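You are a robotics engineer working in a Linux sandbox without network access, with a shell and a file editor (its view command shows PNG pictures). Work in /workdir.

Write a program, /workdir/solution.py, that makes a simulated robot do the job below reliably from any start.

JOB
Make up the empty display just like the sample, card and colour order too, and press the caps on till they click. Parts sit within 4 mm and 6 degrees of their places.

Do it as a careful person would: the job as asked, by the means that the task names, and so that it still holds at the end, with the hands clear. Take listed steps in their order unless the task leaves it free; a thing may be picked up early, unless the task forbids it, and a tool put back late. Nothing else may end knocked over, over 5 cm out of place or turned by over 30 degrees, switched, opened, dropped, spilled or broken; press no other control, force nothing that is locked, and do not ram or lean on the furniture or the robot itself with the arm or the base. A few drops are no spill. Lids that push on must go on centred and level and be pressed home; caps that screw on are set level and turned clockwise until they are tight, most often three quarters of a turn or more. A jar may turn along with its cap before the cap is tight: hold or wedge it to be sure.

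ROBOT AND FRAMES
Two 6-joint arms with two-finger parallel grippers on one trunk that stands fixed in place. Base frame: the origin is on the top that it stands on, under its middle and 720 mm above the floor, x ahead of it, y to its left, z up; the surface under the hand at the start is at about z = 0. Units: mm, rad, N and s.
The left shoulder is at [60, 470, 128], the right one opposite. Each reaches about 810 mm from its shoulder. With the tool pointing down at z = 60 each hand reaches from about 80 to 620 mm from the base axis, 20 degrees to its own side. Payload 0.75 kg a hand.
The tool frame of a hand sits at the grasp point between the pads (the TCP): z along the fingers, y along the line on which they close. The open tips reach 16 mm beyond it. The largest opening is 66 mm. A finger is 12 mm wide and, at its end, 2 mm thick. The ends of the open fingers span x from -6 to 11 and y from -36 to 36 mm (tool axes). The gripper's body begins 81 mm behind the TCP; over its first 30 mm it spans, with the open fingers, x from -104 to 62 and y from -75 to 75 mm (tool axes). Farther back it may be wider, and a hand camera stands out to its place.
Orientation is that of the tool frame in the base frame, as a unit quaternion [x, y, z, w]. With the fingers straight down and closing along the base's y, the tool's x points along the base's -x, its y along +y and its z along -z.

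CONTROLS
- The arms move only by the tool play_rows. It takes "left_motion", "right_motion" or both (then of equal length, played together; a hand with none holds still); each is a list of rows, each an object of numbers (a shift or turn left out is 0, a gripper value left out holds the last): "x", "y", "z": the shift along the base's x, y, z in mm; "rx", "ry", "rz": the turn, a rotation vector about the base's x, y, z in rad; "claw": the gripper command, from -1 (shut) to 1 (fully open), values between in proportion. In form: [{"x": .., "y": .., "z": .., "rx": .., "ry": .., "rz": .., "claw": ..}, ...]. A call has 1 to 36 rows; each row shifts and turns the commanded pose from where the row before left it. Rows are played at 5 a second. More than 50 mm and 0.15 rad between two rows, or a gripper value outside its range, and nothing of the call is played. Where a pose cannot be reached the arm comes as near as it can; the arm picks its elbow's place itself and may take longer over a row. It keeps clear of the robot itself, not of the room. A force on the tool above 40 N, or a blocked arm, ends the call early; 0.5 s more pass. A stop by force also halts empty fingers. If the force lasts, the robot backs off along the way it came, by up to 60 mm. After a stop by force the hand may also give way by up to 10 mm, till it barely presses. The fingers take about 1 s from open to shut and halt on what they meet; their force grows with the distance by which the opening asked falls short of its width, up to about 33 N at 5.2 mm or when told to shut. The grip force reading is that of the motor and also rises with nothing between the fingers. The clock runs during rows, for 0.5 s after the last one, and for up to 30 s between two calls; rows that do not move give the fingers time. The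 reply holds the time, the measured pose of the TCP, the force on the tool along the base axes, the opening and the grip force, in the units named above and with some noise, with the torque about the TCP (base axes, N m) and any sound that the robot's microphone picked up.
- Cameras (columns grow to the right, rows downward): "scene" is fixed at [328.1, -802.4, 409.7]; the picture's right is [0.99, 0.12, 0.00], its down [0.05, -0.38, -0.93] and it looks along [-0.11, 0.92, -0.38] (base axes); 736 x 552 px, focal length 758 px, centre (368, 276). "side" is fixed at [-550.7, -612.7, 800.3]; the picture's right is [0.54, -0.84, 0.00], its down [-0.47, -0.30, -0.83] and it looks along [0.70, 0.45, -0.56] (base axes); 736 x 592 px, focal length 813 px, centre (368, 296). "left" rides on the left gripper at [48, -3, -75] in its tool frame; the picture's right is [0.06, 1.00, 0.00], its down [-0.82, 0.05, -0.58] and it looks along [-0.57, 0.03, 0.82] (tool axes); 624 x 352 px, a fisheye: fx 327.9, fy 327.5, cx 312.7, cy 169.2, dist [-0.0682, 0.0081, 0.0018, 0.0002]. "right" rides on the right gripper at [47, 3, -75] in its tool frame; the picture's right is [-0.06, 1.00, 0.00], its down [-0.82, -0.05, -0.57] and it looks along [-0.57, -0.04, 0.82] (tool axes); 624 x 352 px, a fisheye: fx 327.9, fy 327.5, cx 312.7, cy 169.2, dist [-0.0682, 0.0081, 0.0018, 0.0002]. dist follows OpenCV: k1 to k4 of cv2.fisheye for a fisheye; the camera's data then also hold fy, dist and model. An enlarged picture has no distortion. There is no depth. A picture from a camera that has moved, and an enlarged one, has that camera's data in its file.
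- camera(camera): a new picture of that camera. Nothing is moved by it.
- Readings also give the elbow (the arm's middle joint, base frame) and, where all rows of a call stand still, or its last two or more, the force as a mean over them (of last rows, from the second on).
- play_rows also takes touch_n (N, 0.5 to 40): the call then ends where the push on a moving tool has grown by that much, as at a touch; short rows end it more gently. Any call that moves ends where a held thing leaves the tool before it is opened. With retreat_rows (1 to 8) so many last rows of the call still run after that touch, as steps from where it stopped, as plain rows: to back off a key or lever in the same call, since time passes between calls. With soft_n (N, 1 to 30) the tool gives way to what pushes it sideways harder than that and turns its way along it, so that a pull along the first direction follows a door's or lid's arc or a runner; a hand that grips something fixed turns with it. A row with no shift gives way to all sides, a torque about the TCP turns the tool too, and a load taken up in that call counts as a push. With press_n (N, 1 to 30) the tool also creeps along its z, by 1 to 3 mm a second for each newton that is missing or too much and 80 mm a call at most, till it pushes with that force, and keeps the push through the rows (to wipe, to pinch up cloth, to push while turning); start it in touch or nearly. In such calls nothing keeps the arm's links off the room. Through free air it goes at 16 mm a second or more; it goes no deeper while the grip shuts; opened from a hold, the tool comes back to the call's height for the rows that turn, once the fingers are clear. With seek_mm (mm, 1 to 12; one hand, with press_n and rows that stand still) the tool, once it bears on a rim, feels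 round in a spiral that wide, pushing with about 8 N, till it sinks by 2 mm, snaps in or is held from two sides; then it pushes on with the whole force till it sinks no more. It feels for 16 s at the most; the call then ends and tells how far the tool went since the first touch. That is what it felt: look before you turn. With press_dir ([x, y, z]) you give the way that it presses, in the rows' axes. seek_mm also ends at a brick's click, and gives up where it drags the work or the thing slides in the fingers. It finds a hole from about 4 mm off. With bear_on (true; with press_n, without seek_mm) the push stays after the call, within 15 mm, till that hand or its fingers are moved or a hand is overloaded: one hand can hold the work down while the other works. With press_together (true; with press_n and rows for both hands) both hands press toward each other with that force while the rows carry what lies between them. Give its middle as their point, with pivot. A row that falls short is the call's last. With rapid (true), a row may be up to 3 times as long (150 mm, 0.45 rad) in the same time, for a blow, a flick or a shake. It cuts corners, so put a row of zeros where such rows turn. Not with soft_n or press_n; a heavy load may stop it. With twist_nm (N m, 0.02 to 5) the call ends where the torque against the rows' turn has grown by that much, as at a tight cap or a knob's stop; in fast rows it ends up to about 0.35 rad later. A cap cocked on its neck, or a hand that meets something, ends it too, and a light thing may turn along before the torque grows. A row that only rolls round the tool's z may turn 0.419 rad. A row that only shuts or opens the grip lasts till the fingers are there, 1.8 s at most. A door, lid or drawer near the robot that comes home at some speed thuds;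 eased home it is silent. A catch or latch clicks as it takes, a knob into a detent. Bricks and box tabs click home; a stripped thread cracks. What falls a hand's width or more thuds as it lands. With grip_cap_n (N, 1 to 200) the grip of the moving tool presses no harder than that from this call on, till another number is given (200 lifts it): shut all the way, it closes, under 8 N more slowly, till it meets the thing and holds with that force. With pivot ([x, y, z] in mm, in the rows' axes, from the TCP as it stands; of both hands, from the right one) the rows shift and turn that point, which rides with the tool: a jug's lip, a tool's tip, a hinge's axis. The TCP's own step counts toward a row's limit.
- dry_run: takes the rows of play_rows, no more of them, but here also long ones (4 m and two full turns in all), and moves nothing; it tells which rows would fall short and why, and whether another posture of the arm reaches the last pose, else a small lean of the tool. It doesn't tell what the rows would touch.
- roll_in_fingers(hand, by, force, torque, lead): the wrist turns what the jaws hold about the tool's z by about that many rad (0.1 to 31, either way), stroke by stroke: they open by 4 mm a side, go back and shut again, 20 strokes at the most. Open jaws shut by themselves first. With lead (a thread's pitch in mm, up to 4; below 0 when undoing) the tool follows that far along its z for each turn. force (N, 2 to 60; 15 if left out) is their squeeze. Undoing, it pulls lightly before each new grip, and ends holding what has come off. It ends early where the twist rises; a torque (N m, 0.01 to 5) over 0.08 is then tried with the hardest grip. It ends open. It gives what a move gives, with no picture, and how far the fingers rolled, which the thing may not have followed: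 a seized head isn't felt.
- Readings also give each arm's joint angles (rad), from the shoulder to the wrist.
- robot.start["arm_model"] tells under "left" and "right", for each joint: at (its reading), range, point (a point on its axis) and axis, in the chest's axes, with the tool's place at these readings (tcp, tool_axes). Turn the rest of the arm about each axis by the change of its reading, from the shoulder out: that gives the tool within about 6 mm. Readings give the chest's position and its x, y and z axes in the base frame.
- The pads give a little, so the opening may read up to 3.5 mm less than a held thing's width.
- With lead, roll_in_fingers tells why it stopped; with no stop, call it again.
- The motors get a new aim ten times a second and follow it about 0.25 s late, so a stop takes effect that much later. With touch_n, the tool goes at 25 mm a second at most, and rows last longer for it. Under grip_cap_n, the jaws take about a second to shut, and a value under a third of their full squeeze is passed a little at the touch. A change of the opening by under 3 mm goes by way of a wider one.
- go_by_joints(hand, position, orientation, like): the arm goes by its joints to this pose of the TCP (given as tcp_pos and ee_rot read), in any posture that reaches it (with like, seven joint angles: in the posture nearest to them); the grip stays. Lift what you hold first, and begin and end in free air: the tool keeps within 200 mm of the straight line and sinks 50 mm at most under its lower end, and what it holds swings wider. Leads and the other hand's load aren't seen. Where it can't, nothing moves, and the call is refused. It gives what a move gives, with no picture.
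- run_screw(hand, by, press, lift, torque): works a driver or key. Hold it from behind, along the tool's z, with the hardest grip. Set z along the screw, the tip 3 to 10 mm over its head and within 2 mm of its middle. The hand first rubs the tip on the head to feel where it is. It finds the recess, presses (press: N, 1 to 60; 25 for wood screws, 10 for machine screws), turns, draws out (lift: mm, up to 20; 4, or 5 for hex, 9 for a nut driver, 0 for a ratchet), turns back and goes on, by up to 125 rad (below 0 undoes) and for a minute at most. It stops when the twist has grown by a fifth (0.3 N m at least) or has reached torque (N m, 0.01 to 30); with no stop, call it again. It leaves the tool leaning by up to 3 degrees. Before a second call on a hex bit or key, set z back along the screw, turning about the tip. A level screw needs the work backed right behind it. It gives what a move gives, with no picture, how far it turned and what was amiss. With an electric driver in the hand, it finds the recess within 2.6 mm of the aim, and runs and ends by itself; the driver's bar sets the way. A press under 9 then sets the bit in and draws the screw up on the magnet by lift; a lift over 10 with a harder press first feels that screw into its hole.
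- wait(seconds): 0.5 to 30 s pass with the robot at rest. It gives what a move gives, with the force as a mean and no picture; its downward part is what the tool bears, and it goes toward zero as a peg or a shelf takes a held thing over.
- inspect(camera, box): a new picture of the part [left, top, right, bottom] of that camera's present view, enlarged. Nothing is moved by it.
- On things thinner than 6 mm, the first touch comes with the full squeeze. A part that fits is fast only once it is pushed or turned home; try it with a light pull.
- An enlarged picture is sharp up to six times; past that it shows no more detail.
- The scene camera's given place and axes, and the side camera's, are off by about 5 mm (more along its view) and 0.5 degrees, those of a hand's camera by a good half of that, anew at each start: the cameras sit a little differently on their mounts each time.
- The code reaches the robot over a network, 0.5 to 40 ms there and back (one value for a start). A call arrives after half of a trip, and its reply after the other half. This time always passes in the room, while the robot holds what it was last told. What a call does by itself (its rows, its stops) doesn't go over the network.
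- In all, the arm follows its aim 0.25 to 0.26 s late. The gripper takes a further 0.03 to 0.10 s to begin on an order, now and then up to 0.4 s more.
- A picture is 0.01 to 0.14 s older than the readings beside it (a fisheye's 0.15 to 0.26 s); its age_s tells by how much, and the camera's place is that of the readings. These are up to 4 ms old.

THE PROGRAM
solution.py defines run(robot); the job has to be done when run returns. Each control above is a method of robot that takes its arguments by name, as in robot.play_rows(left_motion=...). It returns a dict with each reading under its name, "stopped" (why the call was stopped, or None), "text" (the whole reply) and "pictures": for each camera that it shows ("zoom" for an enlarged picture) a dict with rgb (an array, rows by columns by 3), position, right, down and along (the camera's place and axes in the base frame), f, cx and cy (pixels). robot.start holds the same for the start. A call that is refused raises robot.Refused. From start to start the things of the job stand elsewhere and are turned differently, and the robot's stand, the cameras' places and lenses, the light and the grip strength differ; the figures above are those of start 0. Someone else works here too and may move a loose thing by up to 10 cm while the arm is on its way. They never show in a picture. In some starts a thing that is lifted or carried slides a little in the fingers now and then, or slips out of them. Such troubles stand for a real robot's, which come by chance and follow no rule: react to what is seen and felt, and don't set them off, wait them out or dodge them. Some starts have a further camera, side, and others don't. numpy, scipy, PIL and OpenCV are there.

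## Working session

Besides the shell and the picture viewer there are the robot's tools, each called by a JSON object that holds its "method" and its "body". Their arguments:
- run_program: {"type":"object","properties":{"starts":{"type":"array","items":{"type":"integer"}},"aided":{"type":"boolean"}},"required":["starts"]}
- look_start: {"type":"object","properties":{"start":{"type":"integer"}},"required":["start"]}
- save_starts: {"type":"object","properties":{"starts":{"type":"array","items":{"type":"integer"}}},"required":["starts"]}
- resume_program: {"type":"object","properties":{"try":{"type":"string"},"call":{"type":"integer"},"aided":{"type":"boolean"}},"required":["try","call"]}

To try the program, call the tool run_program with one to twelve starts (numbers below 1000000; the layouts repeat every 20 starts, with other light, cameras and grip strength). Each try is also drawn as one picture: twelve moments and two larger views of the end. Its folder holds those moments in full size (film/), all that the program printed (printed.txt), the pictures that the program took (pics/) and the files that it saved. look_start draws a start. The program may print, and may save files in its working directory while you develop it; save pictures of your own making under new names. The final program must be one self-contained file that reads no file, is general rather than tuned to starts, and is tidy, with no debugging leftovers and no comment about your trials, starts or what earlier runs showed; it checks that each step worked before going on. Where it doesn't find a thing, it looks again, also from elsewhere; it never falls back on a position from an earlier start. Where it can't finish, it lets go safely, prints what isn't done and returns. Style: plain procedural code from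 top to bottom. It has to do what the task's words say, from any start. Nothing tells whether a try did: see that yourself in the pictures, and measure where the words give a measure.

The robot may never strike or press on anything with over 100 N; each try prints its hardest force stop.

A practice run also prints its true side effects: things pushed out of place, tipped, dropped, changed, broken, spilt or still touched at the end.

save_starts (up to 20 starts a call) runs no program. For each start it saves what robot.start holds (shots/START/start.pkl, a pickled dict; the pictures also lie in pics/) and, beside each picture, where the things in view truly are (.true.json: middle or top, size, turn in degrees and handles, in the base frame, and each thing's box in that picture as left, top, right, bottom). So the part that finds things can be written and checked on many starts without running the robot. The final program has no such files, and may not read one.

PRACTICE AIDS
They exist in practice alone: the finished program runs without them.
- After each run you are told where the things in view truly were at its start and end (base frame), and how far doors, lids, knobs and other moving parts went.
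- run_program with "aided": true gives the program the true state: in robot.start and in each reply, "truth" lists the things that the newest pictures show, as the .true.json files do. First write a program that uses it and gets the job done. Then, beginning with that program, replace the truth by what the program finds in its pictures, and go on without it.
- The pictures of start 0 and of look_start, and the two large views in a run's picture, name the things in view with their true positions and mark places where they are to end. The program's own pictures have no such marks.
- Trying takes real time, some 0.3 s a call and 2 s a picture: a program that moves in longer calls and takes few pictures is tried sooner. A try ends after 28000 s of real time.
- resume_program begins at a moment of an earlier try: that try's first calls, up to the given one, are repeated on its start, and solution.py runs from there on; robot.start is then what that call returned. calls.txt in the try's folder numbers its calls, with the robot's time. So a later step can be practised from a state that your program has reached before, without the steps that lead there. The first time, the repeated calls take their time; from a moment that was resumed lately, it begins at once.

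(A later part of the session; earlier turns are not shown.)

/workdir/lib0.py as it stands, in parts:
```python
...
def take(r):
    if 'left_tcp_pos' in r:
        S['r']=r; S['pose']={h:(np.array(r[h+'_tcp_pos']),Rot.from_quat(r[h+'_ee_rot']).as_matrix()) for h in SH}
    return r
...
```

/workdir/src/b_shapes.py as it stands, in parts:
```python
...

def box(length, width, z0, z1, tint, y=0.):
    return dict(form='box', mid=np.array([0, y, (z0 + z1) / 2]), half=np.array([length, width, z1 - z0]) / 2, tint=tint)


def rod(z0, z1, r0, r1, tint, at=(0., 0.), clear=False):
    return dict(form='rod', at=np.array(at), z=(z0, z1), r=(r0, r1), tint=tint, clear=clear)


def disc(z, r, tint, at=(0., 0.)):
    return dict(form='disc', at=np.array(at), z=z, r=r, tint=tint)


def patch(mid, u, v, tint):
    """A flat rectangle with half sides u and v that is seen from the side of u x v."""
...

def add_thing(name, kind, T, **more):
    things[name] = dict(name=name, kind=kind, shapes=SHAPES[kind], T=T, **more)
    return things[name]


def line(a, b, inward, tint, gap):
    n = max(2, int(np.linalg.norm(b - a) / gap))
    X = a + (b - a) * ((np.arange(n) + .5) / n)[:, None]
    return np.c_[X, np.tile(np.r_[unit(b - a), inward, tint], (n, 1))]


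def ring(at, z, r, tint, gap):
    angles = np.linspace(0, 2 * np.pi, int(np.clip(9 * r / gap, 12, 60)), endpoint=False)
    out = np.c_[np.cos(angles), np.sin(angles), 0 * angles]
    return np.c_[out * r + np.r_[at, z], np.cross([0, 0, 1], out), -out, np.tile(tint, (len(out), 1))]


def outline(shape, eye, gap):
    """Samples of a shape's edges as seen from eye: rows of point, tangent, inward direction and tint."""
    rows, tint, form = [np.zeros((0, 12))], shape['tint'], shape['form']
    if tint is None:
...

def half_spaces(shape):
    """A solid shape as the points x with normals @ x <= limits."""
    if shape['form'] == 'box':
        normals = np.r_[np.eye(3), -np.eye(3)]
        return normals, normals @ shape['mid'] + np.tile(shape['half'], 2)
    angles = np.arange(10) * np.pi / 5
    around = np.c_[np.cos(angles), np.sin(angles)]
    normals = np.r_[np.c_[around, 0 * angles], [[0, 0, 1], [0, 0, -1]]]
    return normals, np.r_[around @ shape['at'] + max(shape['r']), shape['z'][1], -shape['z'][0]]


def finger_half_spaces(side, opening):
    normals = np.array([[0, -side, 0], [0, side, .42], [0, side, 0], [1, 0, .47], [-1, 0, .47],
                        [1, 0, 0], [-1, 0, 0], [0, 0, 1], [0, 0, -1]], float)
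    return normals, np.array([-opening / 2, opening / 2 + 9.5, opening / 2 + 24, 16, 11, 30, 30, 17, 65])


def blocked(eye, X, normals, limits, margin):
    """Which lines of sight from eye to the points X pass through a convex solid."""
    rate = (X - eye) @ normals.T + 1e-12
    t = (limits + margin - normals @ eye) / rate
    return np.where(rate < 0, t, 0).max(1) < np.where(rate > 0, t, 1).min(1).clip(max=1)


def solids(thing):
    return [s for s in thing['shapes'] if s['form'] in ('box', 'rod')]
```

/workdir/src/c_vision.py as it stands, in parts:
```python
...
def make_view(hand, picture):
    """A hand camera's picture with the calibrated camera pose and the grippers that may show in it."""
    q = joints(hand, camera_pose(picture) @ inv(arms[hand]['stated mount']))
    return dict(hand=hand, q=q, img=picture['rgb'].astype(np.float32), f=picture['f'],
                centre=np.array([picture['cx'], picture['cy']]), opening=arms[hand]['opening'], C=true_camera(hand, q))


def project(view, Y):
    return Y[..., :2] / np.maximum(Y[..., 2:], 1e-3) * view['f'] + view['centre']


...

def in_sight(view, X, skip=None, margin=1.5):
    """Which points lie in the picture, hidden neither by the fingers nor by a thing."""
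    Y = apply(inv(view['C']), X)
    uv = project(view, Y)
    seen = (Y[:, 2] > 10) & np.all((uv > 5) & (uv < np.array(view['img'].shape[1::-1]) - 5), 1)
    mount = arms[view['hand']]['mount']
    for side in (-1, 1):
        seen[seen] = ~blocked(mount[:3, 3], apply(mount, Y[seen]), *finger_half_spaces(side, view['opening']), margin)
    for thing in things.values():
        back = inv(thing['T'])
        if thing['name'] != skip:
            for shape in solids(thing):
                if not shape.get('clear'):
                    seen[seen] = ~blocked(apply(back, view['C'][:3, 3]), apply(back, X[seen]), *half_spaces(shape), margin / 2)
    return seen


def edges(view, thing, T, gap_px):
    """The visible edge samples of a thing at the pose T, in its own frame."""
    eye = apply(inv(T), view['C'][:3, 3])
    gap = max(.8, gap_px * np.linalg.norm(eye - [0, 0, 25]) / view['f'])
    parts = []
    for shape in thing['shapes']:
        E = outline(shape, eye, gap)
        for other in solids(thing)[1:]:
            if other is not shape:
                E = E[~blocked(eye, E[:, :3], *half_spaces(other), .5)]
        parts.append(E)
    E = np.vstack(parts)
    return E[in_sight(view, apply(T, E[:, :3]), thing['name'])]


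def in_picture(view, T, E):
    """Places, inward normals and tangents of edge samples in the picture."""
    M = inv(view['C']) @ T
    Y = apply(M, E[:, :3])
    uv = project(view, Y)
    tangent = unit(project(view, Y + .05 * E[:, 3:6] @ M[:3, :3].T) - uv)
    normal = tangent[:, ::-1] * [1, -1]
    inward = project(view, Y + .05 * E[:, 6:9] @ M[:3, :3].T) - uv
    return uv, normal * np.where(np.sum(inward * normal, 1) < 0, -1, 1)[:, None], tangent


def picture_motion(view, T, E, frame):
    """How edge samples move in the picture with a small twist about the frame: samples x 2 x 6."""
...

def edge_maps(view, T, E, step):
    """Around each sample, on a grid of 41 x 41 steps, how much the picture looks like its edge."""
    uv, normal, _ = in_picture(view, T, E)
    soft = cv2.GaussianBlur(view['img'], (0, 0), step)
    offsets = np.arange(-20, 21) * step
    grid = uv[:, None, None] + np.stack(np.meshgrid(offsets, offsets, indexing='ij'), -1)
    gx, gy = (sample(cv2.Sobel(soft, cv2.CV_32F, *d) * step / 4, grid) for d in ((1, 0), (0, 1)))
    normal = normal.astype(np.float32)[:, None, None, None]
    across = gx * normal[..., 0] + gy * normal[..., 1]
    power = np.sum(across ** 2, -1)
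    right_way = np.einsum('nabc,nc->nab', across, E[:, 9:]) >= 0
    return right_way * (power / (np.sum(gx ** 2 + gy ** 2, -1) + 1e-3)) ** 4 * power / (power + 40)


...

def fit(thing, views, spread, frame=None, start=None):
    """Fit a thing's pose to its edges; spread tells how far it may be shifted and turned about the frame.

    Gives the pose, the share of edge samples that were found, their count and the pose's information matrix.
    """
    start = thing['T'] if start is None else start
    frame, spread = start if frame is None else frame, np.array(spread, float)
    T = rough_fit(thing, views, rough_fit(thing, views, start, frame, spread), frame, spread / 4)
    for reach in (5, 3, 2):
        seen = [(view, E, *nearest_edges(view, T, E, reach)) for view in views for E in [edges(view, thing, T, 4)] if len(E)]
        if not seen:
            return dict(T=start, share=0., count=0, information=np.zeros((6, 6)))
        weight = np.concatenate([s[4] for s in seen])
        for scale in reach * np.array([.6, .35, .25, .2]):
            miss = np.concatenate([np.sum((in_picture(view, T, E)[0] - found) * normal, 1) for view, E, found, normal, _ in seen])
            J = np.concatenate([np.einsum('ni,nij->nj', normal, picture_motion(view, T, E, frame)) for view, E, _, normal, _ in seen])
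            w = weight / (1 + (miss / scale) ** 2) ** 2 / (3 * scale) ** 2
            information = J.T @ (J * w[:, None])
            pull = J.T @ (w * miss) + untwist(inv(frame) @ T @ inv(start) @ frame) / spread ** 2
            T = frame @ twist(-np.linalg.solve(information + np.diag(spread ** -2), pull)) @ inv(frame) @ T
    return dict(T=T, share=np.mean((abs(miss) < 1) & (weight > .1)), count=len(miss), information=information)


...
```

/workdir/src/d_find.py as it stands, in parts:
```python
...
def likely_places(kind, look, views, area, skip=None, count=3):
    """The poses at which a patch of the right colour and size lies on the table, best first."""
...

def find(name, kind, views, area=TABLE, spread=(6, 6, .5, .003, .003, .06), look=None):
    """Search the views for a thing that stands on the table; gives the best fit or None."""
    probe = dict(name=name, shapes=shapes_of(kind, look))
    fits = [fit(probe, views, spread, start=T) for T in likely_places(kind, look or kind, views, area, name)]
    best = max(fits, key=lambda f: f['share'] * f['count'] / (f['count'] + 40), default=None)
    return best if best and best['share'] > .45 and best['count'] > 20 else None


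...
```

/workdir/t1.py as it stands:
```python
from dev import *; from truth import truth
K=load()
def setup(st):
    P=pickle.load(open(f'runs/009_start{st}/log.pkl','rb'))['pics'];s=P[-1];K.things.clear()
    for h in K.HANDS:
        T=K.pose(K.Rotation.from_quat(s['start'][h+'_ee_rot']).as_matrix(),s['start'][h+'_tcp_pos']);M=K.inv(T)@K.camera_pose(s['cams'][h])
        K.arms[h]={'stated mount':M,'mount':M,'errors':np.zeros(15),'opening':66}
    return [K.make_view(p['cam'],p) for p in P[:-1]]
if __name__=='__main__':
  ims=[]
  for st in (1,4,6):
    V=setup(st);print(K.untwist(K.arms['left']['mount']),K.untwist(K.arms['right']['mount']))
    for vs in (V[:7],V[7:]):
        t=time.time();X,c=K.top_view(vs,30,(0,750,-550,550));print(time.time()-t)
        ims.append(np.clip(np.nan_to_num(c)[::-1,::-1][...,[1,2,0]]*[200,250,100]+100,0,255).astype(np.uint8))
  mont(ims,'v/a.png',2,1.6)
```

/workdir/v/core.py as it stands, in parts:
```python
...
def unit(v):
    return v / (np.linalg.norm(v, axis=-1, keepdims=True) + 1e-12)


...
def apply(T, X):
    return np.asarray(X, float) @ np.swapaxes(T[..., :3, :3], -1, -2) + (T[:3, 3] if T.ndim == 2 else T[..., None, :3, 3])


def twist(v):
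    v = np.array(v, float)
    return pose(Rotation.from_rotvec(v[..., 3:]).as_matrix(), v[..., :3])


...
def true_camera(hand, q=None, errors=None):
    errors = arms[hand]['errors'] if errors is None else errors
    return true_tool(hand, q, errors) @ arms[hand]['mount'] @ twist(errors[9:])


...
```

View /workdir/v/a.png

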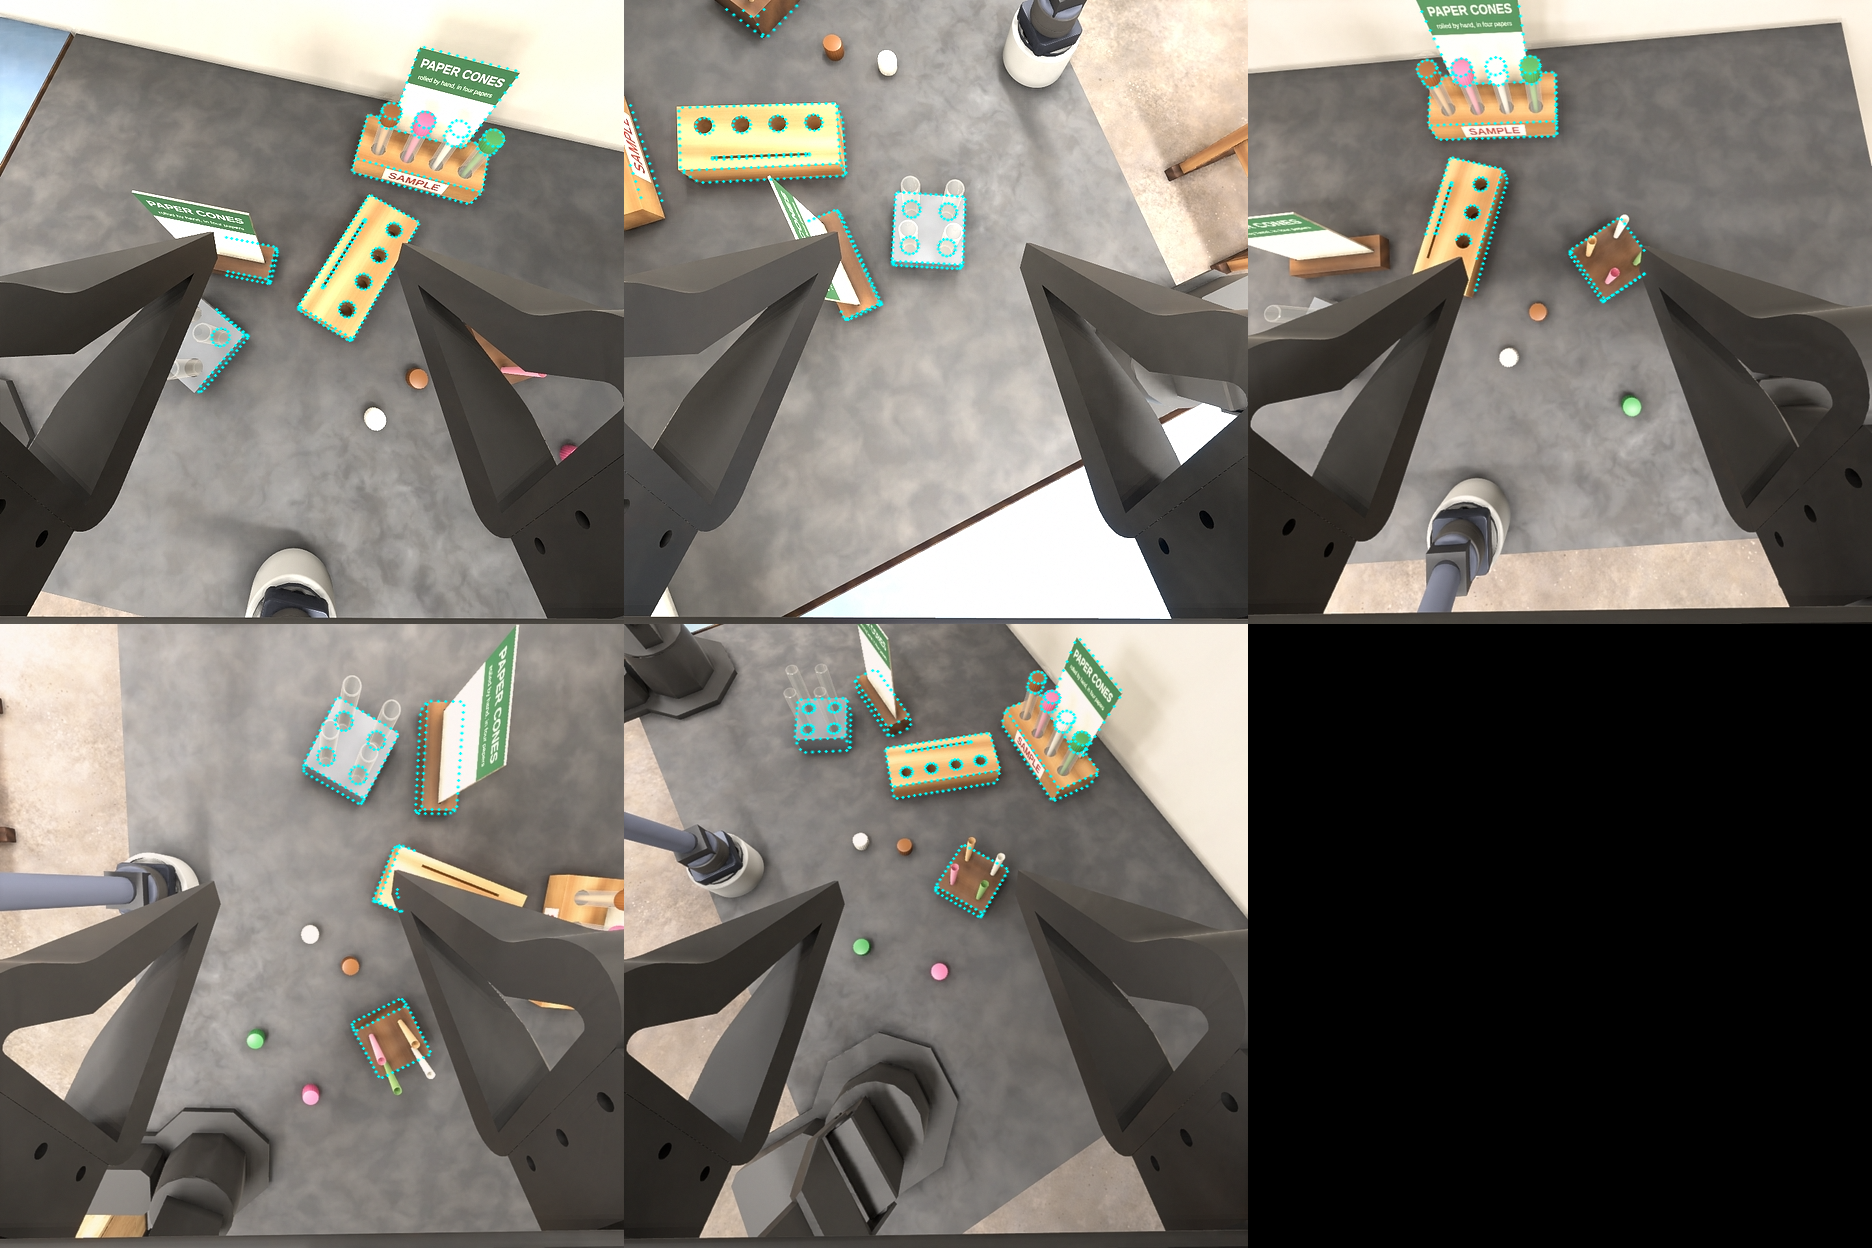

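```bash
cd /workdir/src && python3 - <<'E'
import re
s=open('b_shapes.py').read()
s=s.replace('''def box(length, width, z0, z1, tint, y=0.):
    return dict(form='box', mid=np.array([0, y, (z0 + z1) / 2]), half=np.array([length, width, z1 - z0]) / 2, tint=tint)


def rod(z0, z1, r0, r1, tint, at=(0., 0.), clear=False):
    return dict(form='rod', at=np.array(at), z=(z0, z1), r=(r0, r1), tint=tint, clear=clear)
''','''def box(length, width, z0, z1, tint, y=0.):
    """A solid; like a rod it is also kept as a hull, the points x with normals @ x <= limits."""
    mid, half = np.array([0, y, (z0 + z1) / 2]), np.array([length, width, z1 - z0]) / 2
    normals = np.r_[np.eye(3), -np.eye(3)]
    return dict(form='box', mid=mid, half=half, tint=tint, clear=False, hull=(normals, normals @ mid + np.tile(half, 2)))


def rod(z0, z1, r0, r1, tint, at=(0., 0.), clear=False):
    angles = np.arange(12) * np.pi / 6
    around = np.c_[np.cos(angles), np.sin(angles)]
    hull = np.r_[np.c_[around, 0 * angles], [[0, 0, 1], [0, 0, -1]]], np.r_[around @ at + max(r0, r1), z1, -z0]
    return dict(form='rod', at=np.array(at), z=(z0, z1), r=(r0, r1), tint=tint, clear=clear, hull=hull)
''')
a=s.index('def half_spaces');b=s.index('def finger_half_spaces')
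s=s[:a]+s[b:]
s=s.replace('finger_half_spaces','finger_hull')
s=s.replace('''def blocked(eye, X, normals, limits, margin):
    """Which lines of sight from eye to the points X pass through a convex solid."""
    rate = (X - eye) @ normals.T + 1e-12
    t = (limits + margin - normals @ eye) / rate
    return np.where(rate < 0, t, 0).max(1) < np.where(rate > 0, t, 1).min(1).clip(max=1)
''','''def blocked(eye, X, hull, margin):
    """Which lines of sight from eye to the points X pass through a hull."""
    normals, limits = hull
    rate = normals @ (X - eye).T + 1e-12
    t = (limits + margin - normals @ eye)[:, None] / rate
    return np.where(rate < 0, t, 0).max(0) < np.where(rate > 0, t, 1).min(0, initial=1)
''')
s=s.replace("if s['form'] in ('box', 'rod')]","if 'hull' in s]")
s=s.replace('''def line(a, b, inward, tint, gap):
    n = max(2, int(np.linalg.norm(b - a) / gap))
    X = a + (b - a) * ((np.arange(n) + .5) / n)[:, None]
    return np.c_[X, np.tile(np.r_[unit(b - a), inward, tint], (n, 1))]


def ring(at, z, r, tint, gap):
    angles = np.linspace(0, 2 * np.pi, int(np.clip(9 * r / gap, 12, 60)), endpoint=False)
    out = np.c_[np.cos(angles), np.sin(angles), 0 * angles]
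    return np.c_[out * r + np.r_[at, z], np.cross([0, 0, 1], out), -out, np.tile(tint, (len(out), 1))]
''','''def line(a, b, inward, tint, gap):
    length = np.linalg.norm(b - a)
    rows = np.tile([*a, *(b - a) / length, *inward, *tint], (max(2, int(length / gap)), 1))
    rows[:, :3] += (b - a) * ((np.arange(len(rows)) + .5) / len(rows))[:, None]
    return rows


def ring(at, z, r, tint, gap):
    rows = np.tile([*at, z, 0., 0, 0, 0, 0, 0, *tint], (int(min(max(9 * r / gap, 12), 60)), 1))
    angles = np.arange(len(rows)) * 2 * np.pi / len(rows)
    out = np.array([np.cos(angles), np.sin(angles)]).T
    rows[:, :2] += r * out
    rows[:, 3:5], rows[:, 6:8] = out[:, ::-1] * [-1, 1], -out
    return rows
''')
open('b_shapes.py','w').write(s)
s=open('c_vision.py').read()
a=s.index('def in_sight');b=s.index('def in_picture')
s=s[:a]+'''def in_sight(view, X, skip=None, margin=1.5):
    """Which points lie in the picture, hidden neither by the fingers nor by a thing."""
    eye, mount = view['C'][:3, 3], arms[view['hand']]['mount']
    Y = apply(inv(view['C']), X)
    uv = project(view, Y)
    seen = (Y[:, 2] > 10) & np.all((uv > 5) & (uv < np.array(view['img'].shape[1::-1]) - 5), 1)
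    for side in (-1, 1):
        seen[seen] = ~blocked(mount[:3, 3], apply(mount, Y[seen]), finger_hull(side, view['opening']), margin)
    rays = unit(X - eye)
    for thing in things.values():
        to_foot = thing['T'][:3, 3] - eye
        near = seen & (to_foot @ to_foot - (rays @ to_foot) ** 2 < SIZES[thing['kind']] ** 2)
        if thing['name'] != skip and near.any():
            back = inv(thing['T'])
            for shape in solids(thing):
                if not shape['clear']:
                    seen[near] &= ~blocked(apply(back, eye), apply(back, X[near]), shape['hull'], margin / 2)
    return seen


def edges(view, thing, T, gap_px):
    """The visible edge samples of a thing at the pose T, in its own frame."""
    eye = apply(inv(T), view['C'][:3, 3])
    gap = max(.8, gap_px * np.linalg.norm(eye - [0, 0, 25]) / view['f'])
    parts = [outline(shape, eye, gap) for shape in thing['shapes']]
    E, owner = np.vstack(parts), np.repeat(np.arange(len(parts)), [len(part) for part in parts])
    seen = in_sight(view, apply(T, E[:, :3]), thing['name'])
    for k, shape in enumerate(thing['shapes']):
        if k and 'hull' in shape:
            seen &= (owner == k) | ~blocked(eye, E[:, :3], shape['hull'], .5)
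    return E[seen]


'''+s[b:]
a=s.index('def edge_maps');b=s.index('def fit(')
s=s[:a]+'''def gradients(view, step):
    """The picture's colour gradients on a grid of this step."""
    if step not in view['gradients']:
        small = cv2.GaussianBlur(cv2.resize(view['img'], None, fx=1 / step, fy=1 / step, interpolation=cv2.INTER_AREA), (0, 0), .9)
        both = np.array([cv2.Sobel(small, cv2.CV_32F, *d).transpose(2, 0, 1) / 4 for d in ((1, 0), (0, 1))], np.float16)
        view['gradients'][step] = np.pad(both, ((0, 0), (0, 0), (17, 17), (17, 17)))
    return view['gradients'][step]


def edge_maps(view, T, E, step):
    """Around each sample, on a grid of 33 x 33 steps, how much the picture looks like its edge."""
    uv, normal, _ = in_picture(view, T, E)
    both = gradients(view, step)
    patches = np.array([both[:, :, v + 1:v + 34, u + 1:u + 34] for u, v in (uv / step).astype(int)], np.float32).swapaxes(2, 3).swapaxes(3, 4)
    across = np.einsum('ndvuc,nd->ncuv', patches, normal.astype(np.float32))
    power = np.sum(across ** 2, 1)
    aligned = (power / (np.einsum('ndvuc,ndvuc->nuv', patches, patches) + 1e-3)) ** 2
    return (np.einsum('ncuv,nc->nuv', across, E[:, 9:].astype(np.float32)) >= 0) * aligned ** 2 * power / (power + 40)


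def rough_fit(thing, views, T, frame, spread):
    """The pose near T at which the outline meets the most edges, by a random search."""
    maps, motions = [], []
    for view in views:
        E = edges(view, thing, T, 8)
        E = E[::len(E) * len(views) // 200 + 1]
        if len(E) > 3:
            motion = picture_motion(view, T, E, frame) * spread
            step = 1.5 ** max(0, round(np.log(np.sqrt(np.mean(np.sum(motion ** 2, 2))) / 6) / np.log(1.5)))
            maps.append(edge_maps(view, T, E, step))
            motions.append(motion / step)
    if not maps:
        return T
    maps, motions = np.concatenate(maps), np.concatenate(motions).astype(np.float32)
    random = np.random.default_rng(0)
    guesses = np.zeros((1, 6))
    for width, count in ((1.2, 3000), (.4, 900), (.15, 500), (.06, 300)):
        guesses = np.r_[guesses, guesses[np.arange(count) % len(guesses)] + width * random.normal(size=(count, 6))]
        u, v = ((motions[:, k] @ guesses.T.astype(np.float32) + 16.5).clip(0, 32).astype(np.int32) for k in (0, 1))
        score = maps.take(u * 33 + v + np.arange(len(maps))[:, None] * 33 ** 2).mean(0) - .003 * np.sum(guesses ** 2, 1)
        guesses = guesses[np.argsort(-score)[:30]]
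    return frame @ twist(guesses[0] * spread) @ inv(frame) @ T


'''+s[b:]
s=s.replace("opening=arms[hand]['opening'], C=true_camera(hand, q))","opening=arms[hand]['opening'], C=true_camera(hand, q), gradients={})")
open('c_vision.py','w').write(s)
s=open('b_shapes.py').read()
s=s.replace('''

def add_thing''','''SIZES = {'block': 120, 'sample': 175, 'tube rack': 80, 'cone rack': 75, 'holder': 85, 'card': 165, 'tube': 100, 'cone': 90, 'cap': 25}


def add_thing''',1)
open('b_shapes.py','w').write(s)
s=open('d_find.py').read()
s=s.replace('''    fits = [fit(probe, views, spread, start=T) for T in likely_places(kind, look or kind, views, area, name)]
''','''    fits = [fit(probe, best_views(views, T, name), spread, start=T) for T in likely_places(kind, look or kind, views, area, name)]
''')
s=s.replace('''def find(name''','''def best_views(views, T, skip=None):
    """The few views that show the surroundings of a place best."""
    around = apply(T, [(x, y, 35) for x in (-40, 0, 40) for y in (-30, 0, 30)])
    return sorted(views, key=lambda view: -in_sight(view, around, skip).mean() / np.linalg.norm(view['C'][:3, 3] - T[:3, 3]))[:5]


def find(name''')
open('d_find.py','w').write(s)
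E
cd /workdir; python3 -m cProfile -s tottime t2.py 4 | grep -v '^$' | head -34 | cut -c1-150
```

```text
4 True 7.078530311584473
   [('block', [-1.2, 5.3], 0.7)]
   sample (np.float64(0.75), 1085) 8.7
   cone rack (np.float64(0.7), 413) 9.5
   tube rack (np.float64(0.52), 802) 10.5
   holder None 11.5
   [('block', [-1.2, 5.3], 0.7), ('cone rack', [-0.6, 4.3], 90.1)]
   [20, 23] 14.065490007400513
   [('block', [3.6, 3.8], 0.8), ('cone rack', [4.4, 3.3], 90.0)]
   [22, 23] 16.433722496032715
   [('block', [3.5, 4.3], 0.8), ('cone rack', [4.5, 3.9], 90.0)]
   chi [0.22 0.44 0.58 0.67 0.77 0.86 1.   1.55]
   [-0.39 -0.03 -0.48  3.    0.76 -0.96  0.   -1.69 -0.9   0.95 -0.45  0.   -0.19  0.22  0.12]
   [ 0.54 -0.08 -0.11 -0.76 -1.86 -1.4  -0.    1.69  1.5   1.83 -1.37 -1.47  0.06  0.16  0.05]
   brown (np.float64(0.88), 159, array([4.56, 3.65])) [[0.12 0.59 0.  ]] [[-0.04  0.77  0.03]]
   pink (np.float64(0.83), 145, array([5.96, 3.23])) [[ 0.48  0.05 -0.2 ]] [[ 0.44  0.17 -0.35]]
   white (np.float64(0.89), 167, array([4.19, 3.15])) [[ 0.56 -0.05 -0.  ]] [[ 0.68 -0.03 -0.  ]]
   green (np.float64(0.75), 150, array([6.28, 4.05])) [[ 0.3  -0.08  0.31]] [[ 0.04 -0.07  0.53]]
19.350515842437744
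         4179482 function calls (4162243 primitive calls) in 21.536 seconds
   Ordered by: internal time
   ncalls  tottime  percall  cumtime  percall filename:lineno(function)
      412    2.111    0.005    2.111    0.005 {filter2D}
     9671    1.691    0.000    1.977    0.000 core.py:234(blocked)
       37    1.268    0.034    1.268    0.034 {method 'encode' of 'ImagingEncoder' objects}
    75721    1.258    0.000    1.258    0.000 {method 'reduce' of 'numpy.ufunc' objects}
     2162    1.244    0.001    4.480    0.002 core.py:272(in_sight)
   110763    1.159    0.000    1.159    0.000 {built-in method numpy.array}
      432    0.839    0.002    5.610    0.013 core.py:362(rough_fit)
    28545    0.773    0.000    0.863    0.000 core.py:65(apply)
    17408    0.505    0.000    0.505    0.000 core.py:263(project)
     7126    0.457    0.000    0.457    0.000 {built-in method numpy._core._multiarray_umath.c_einsum}
     1662    0.442    0.000    0.442    0.000 {method 'take' of 'numpy.ndarray' objects}
     7762    0.385    0.000    1.827    0.000 core.py:192(outline)
```

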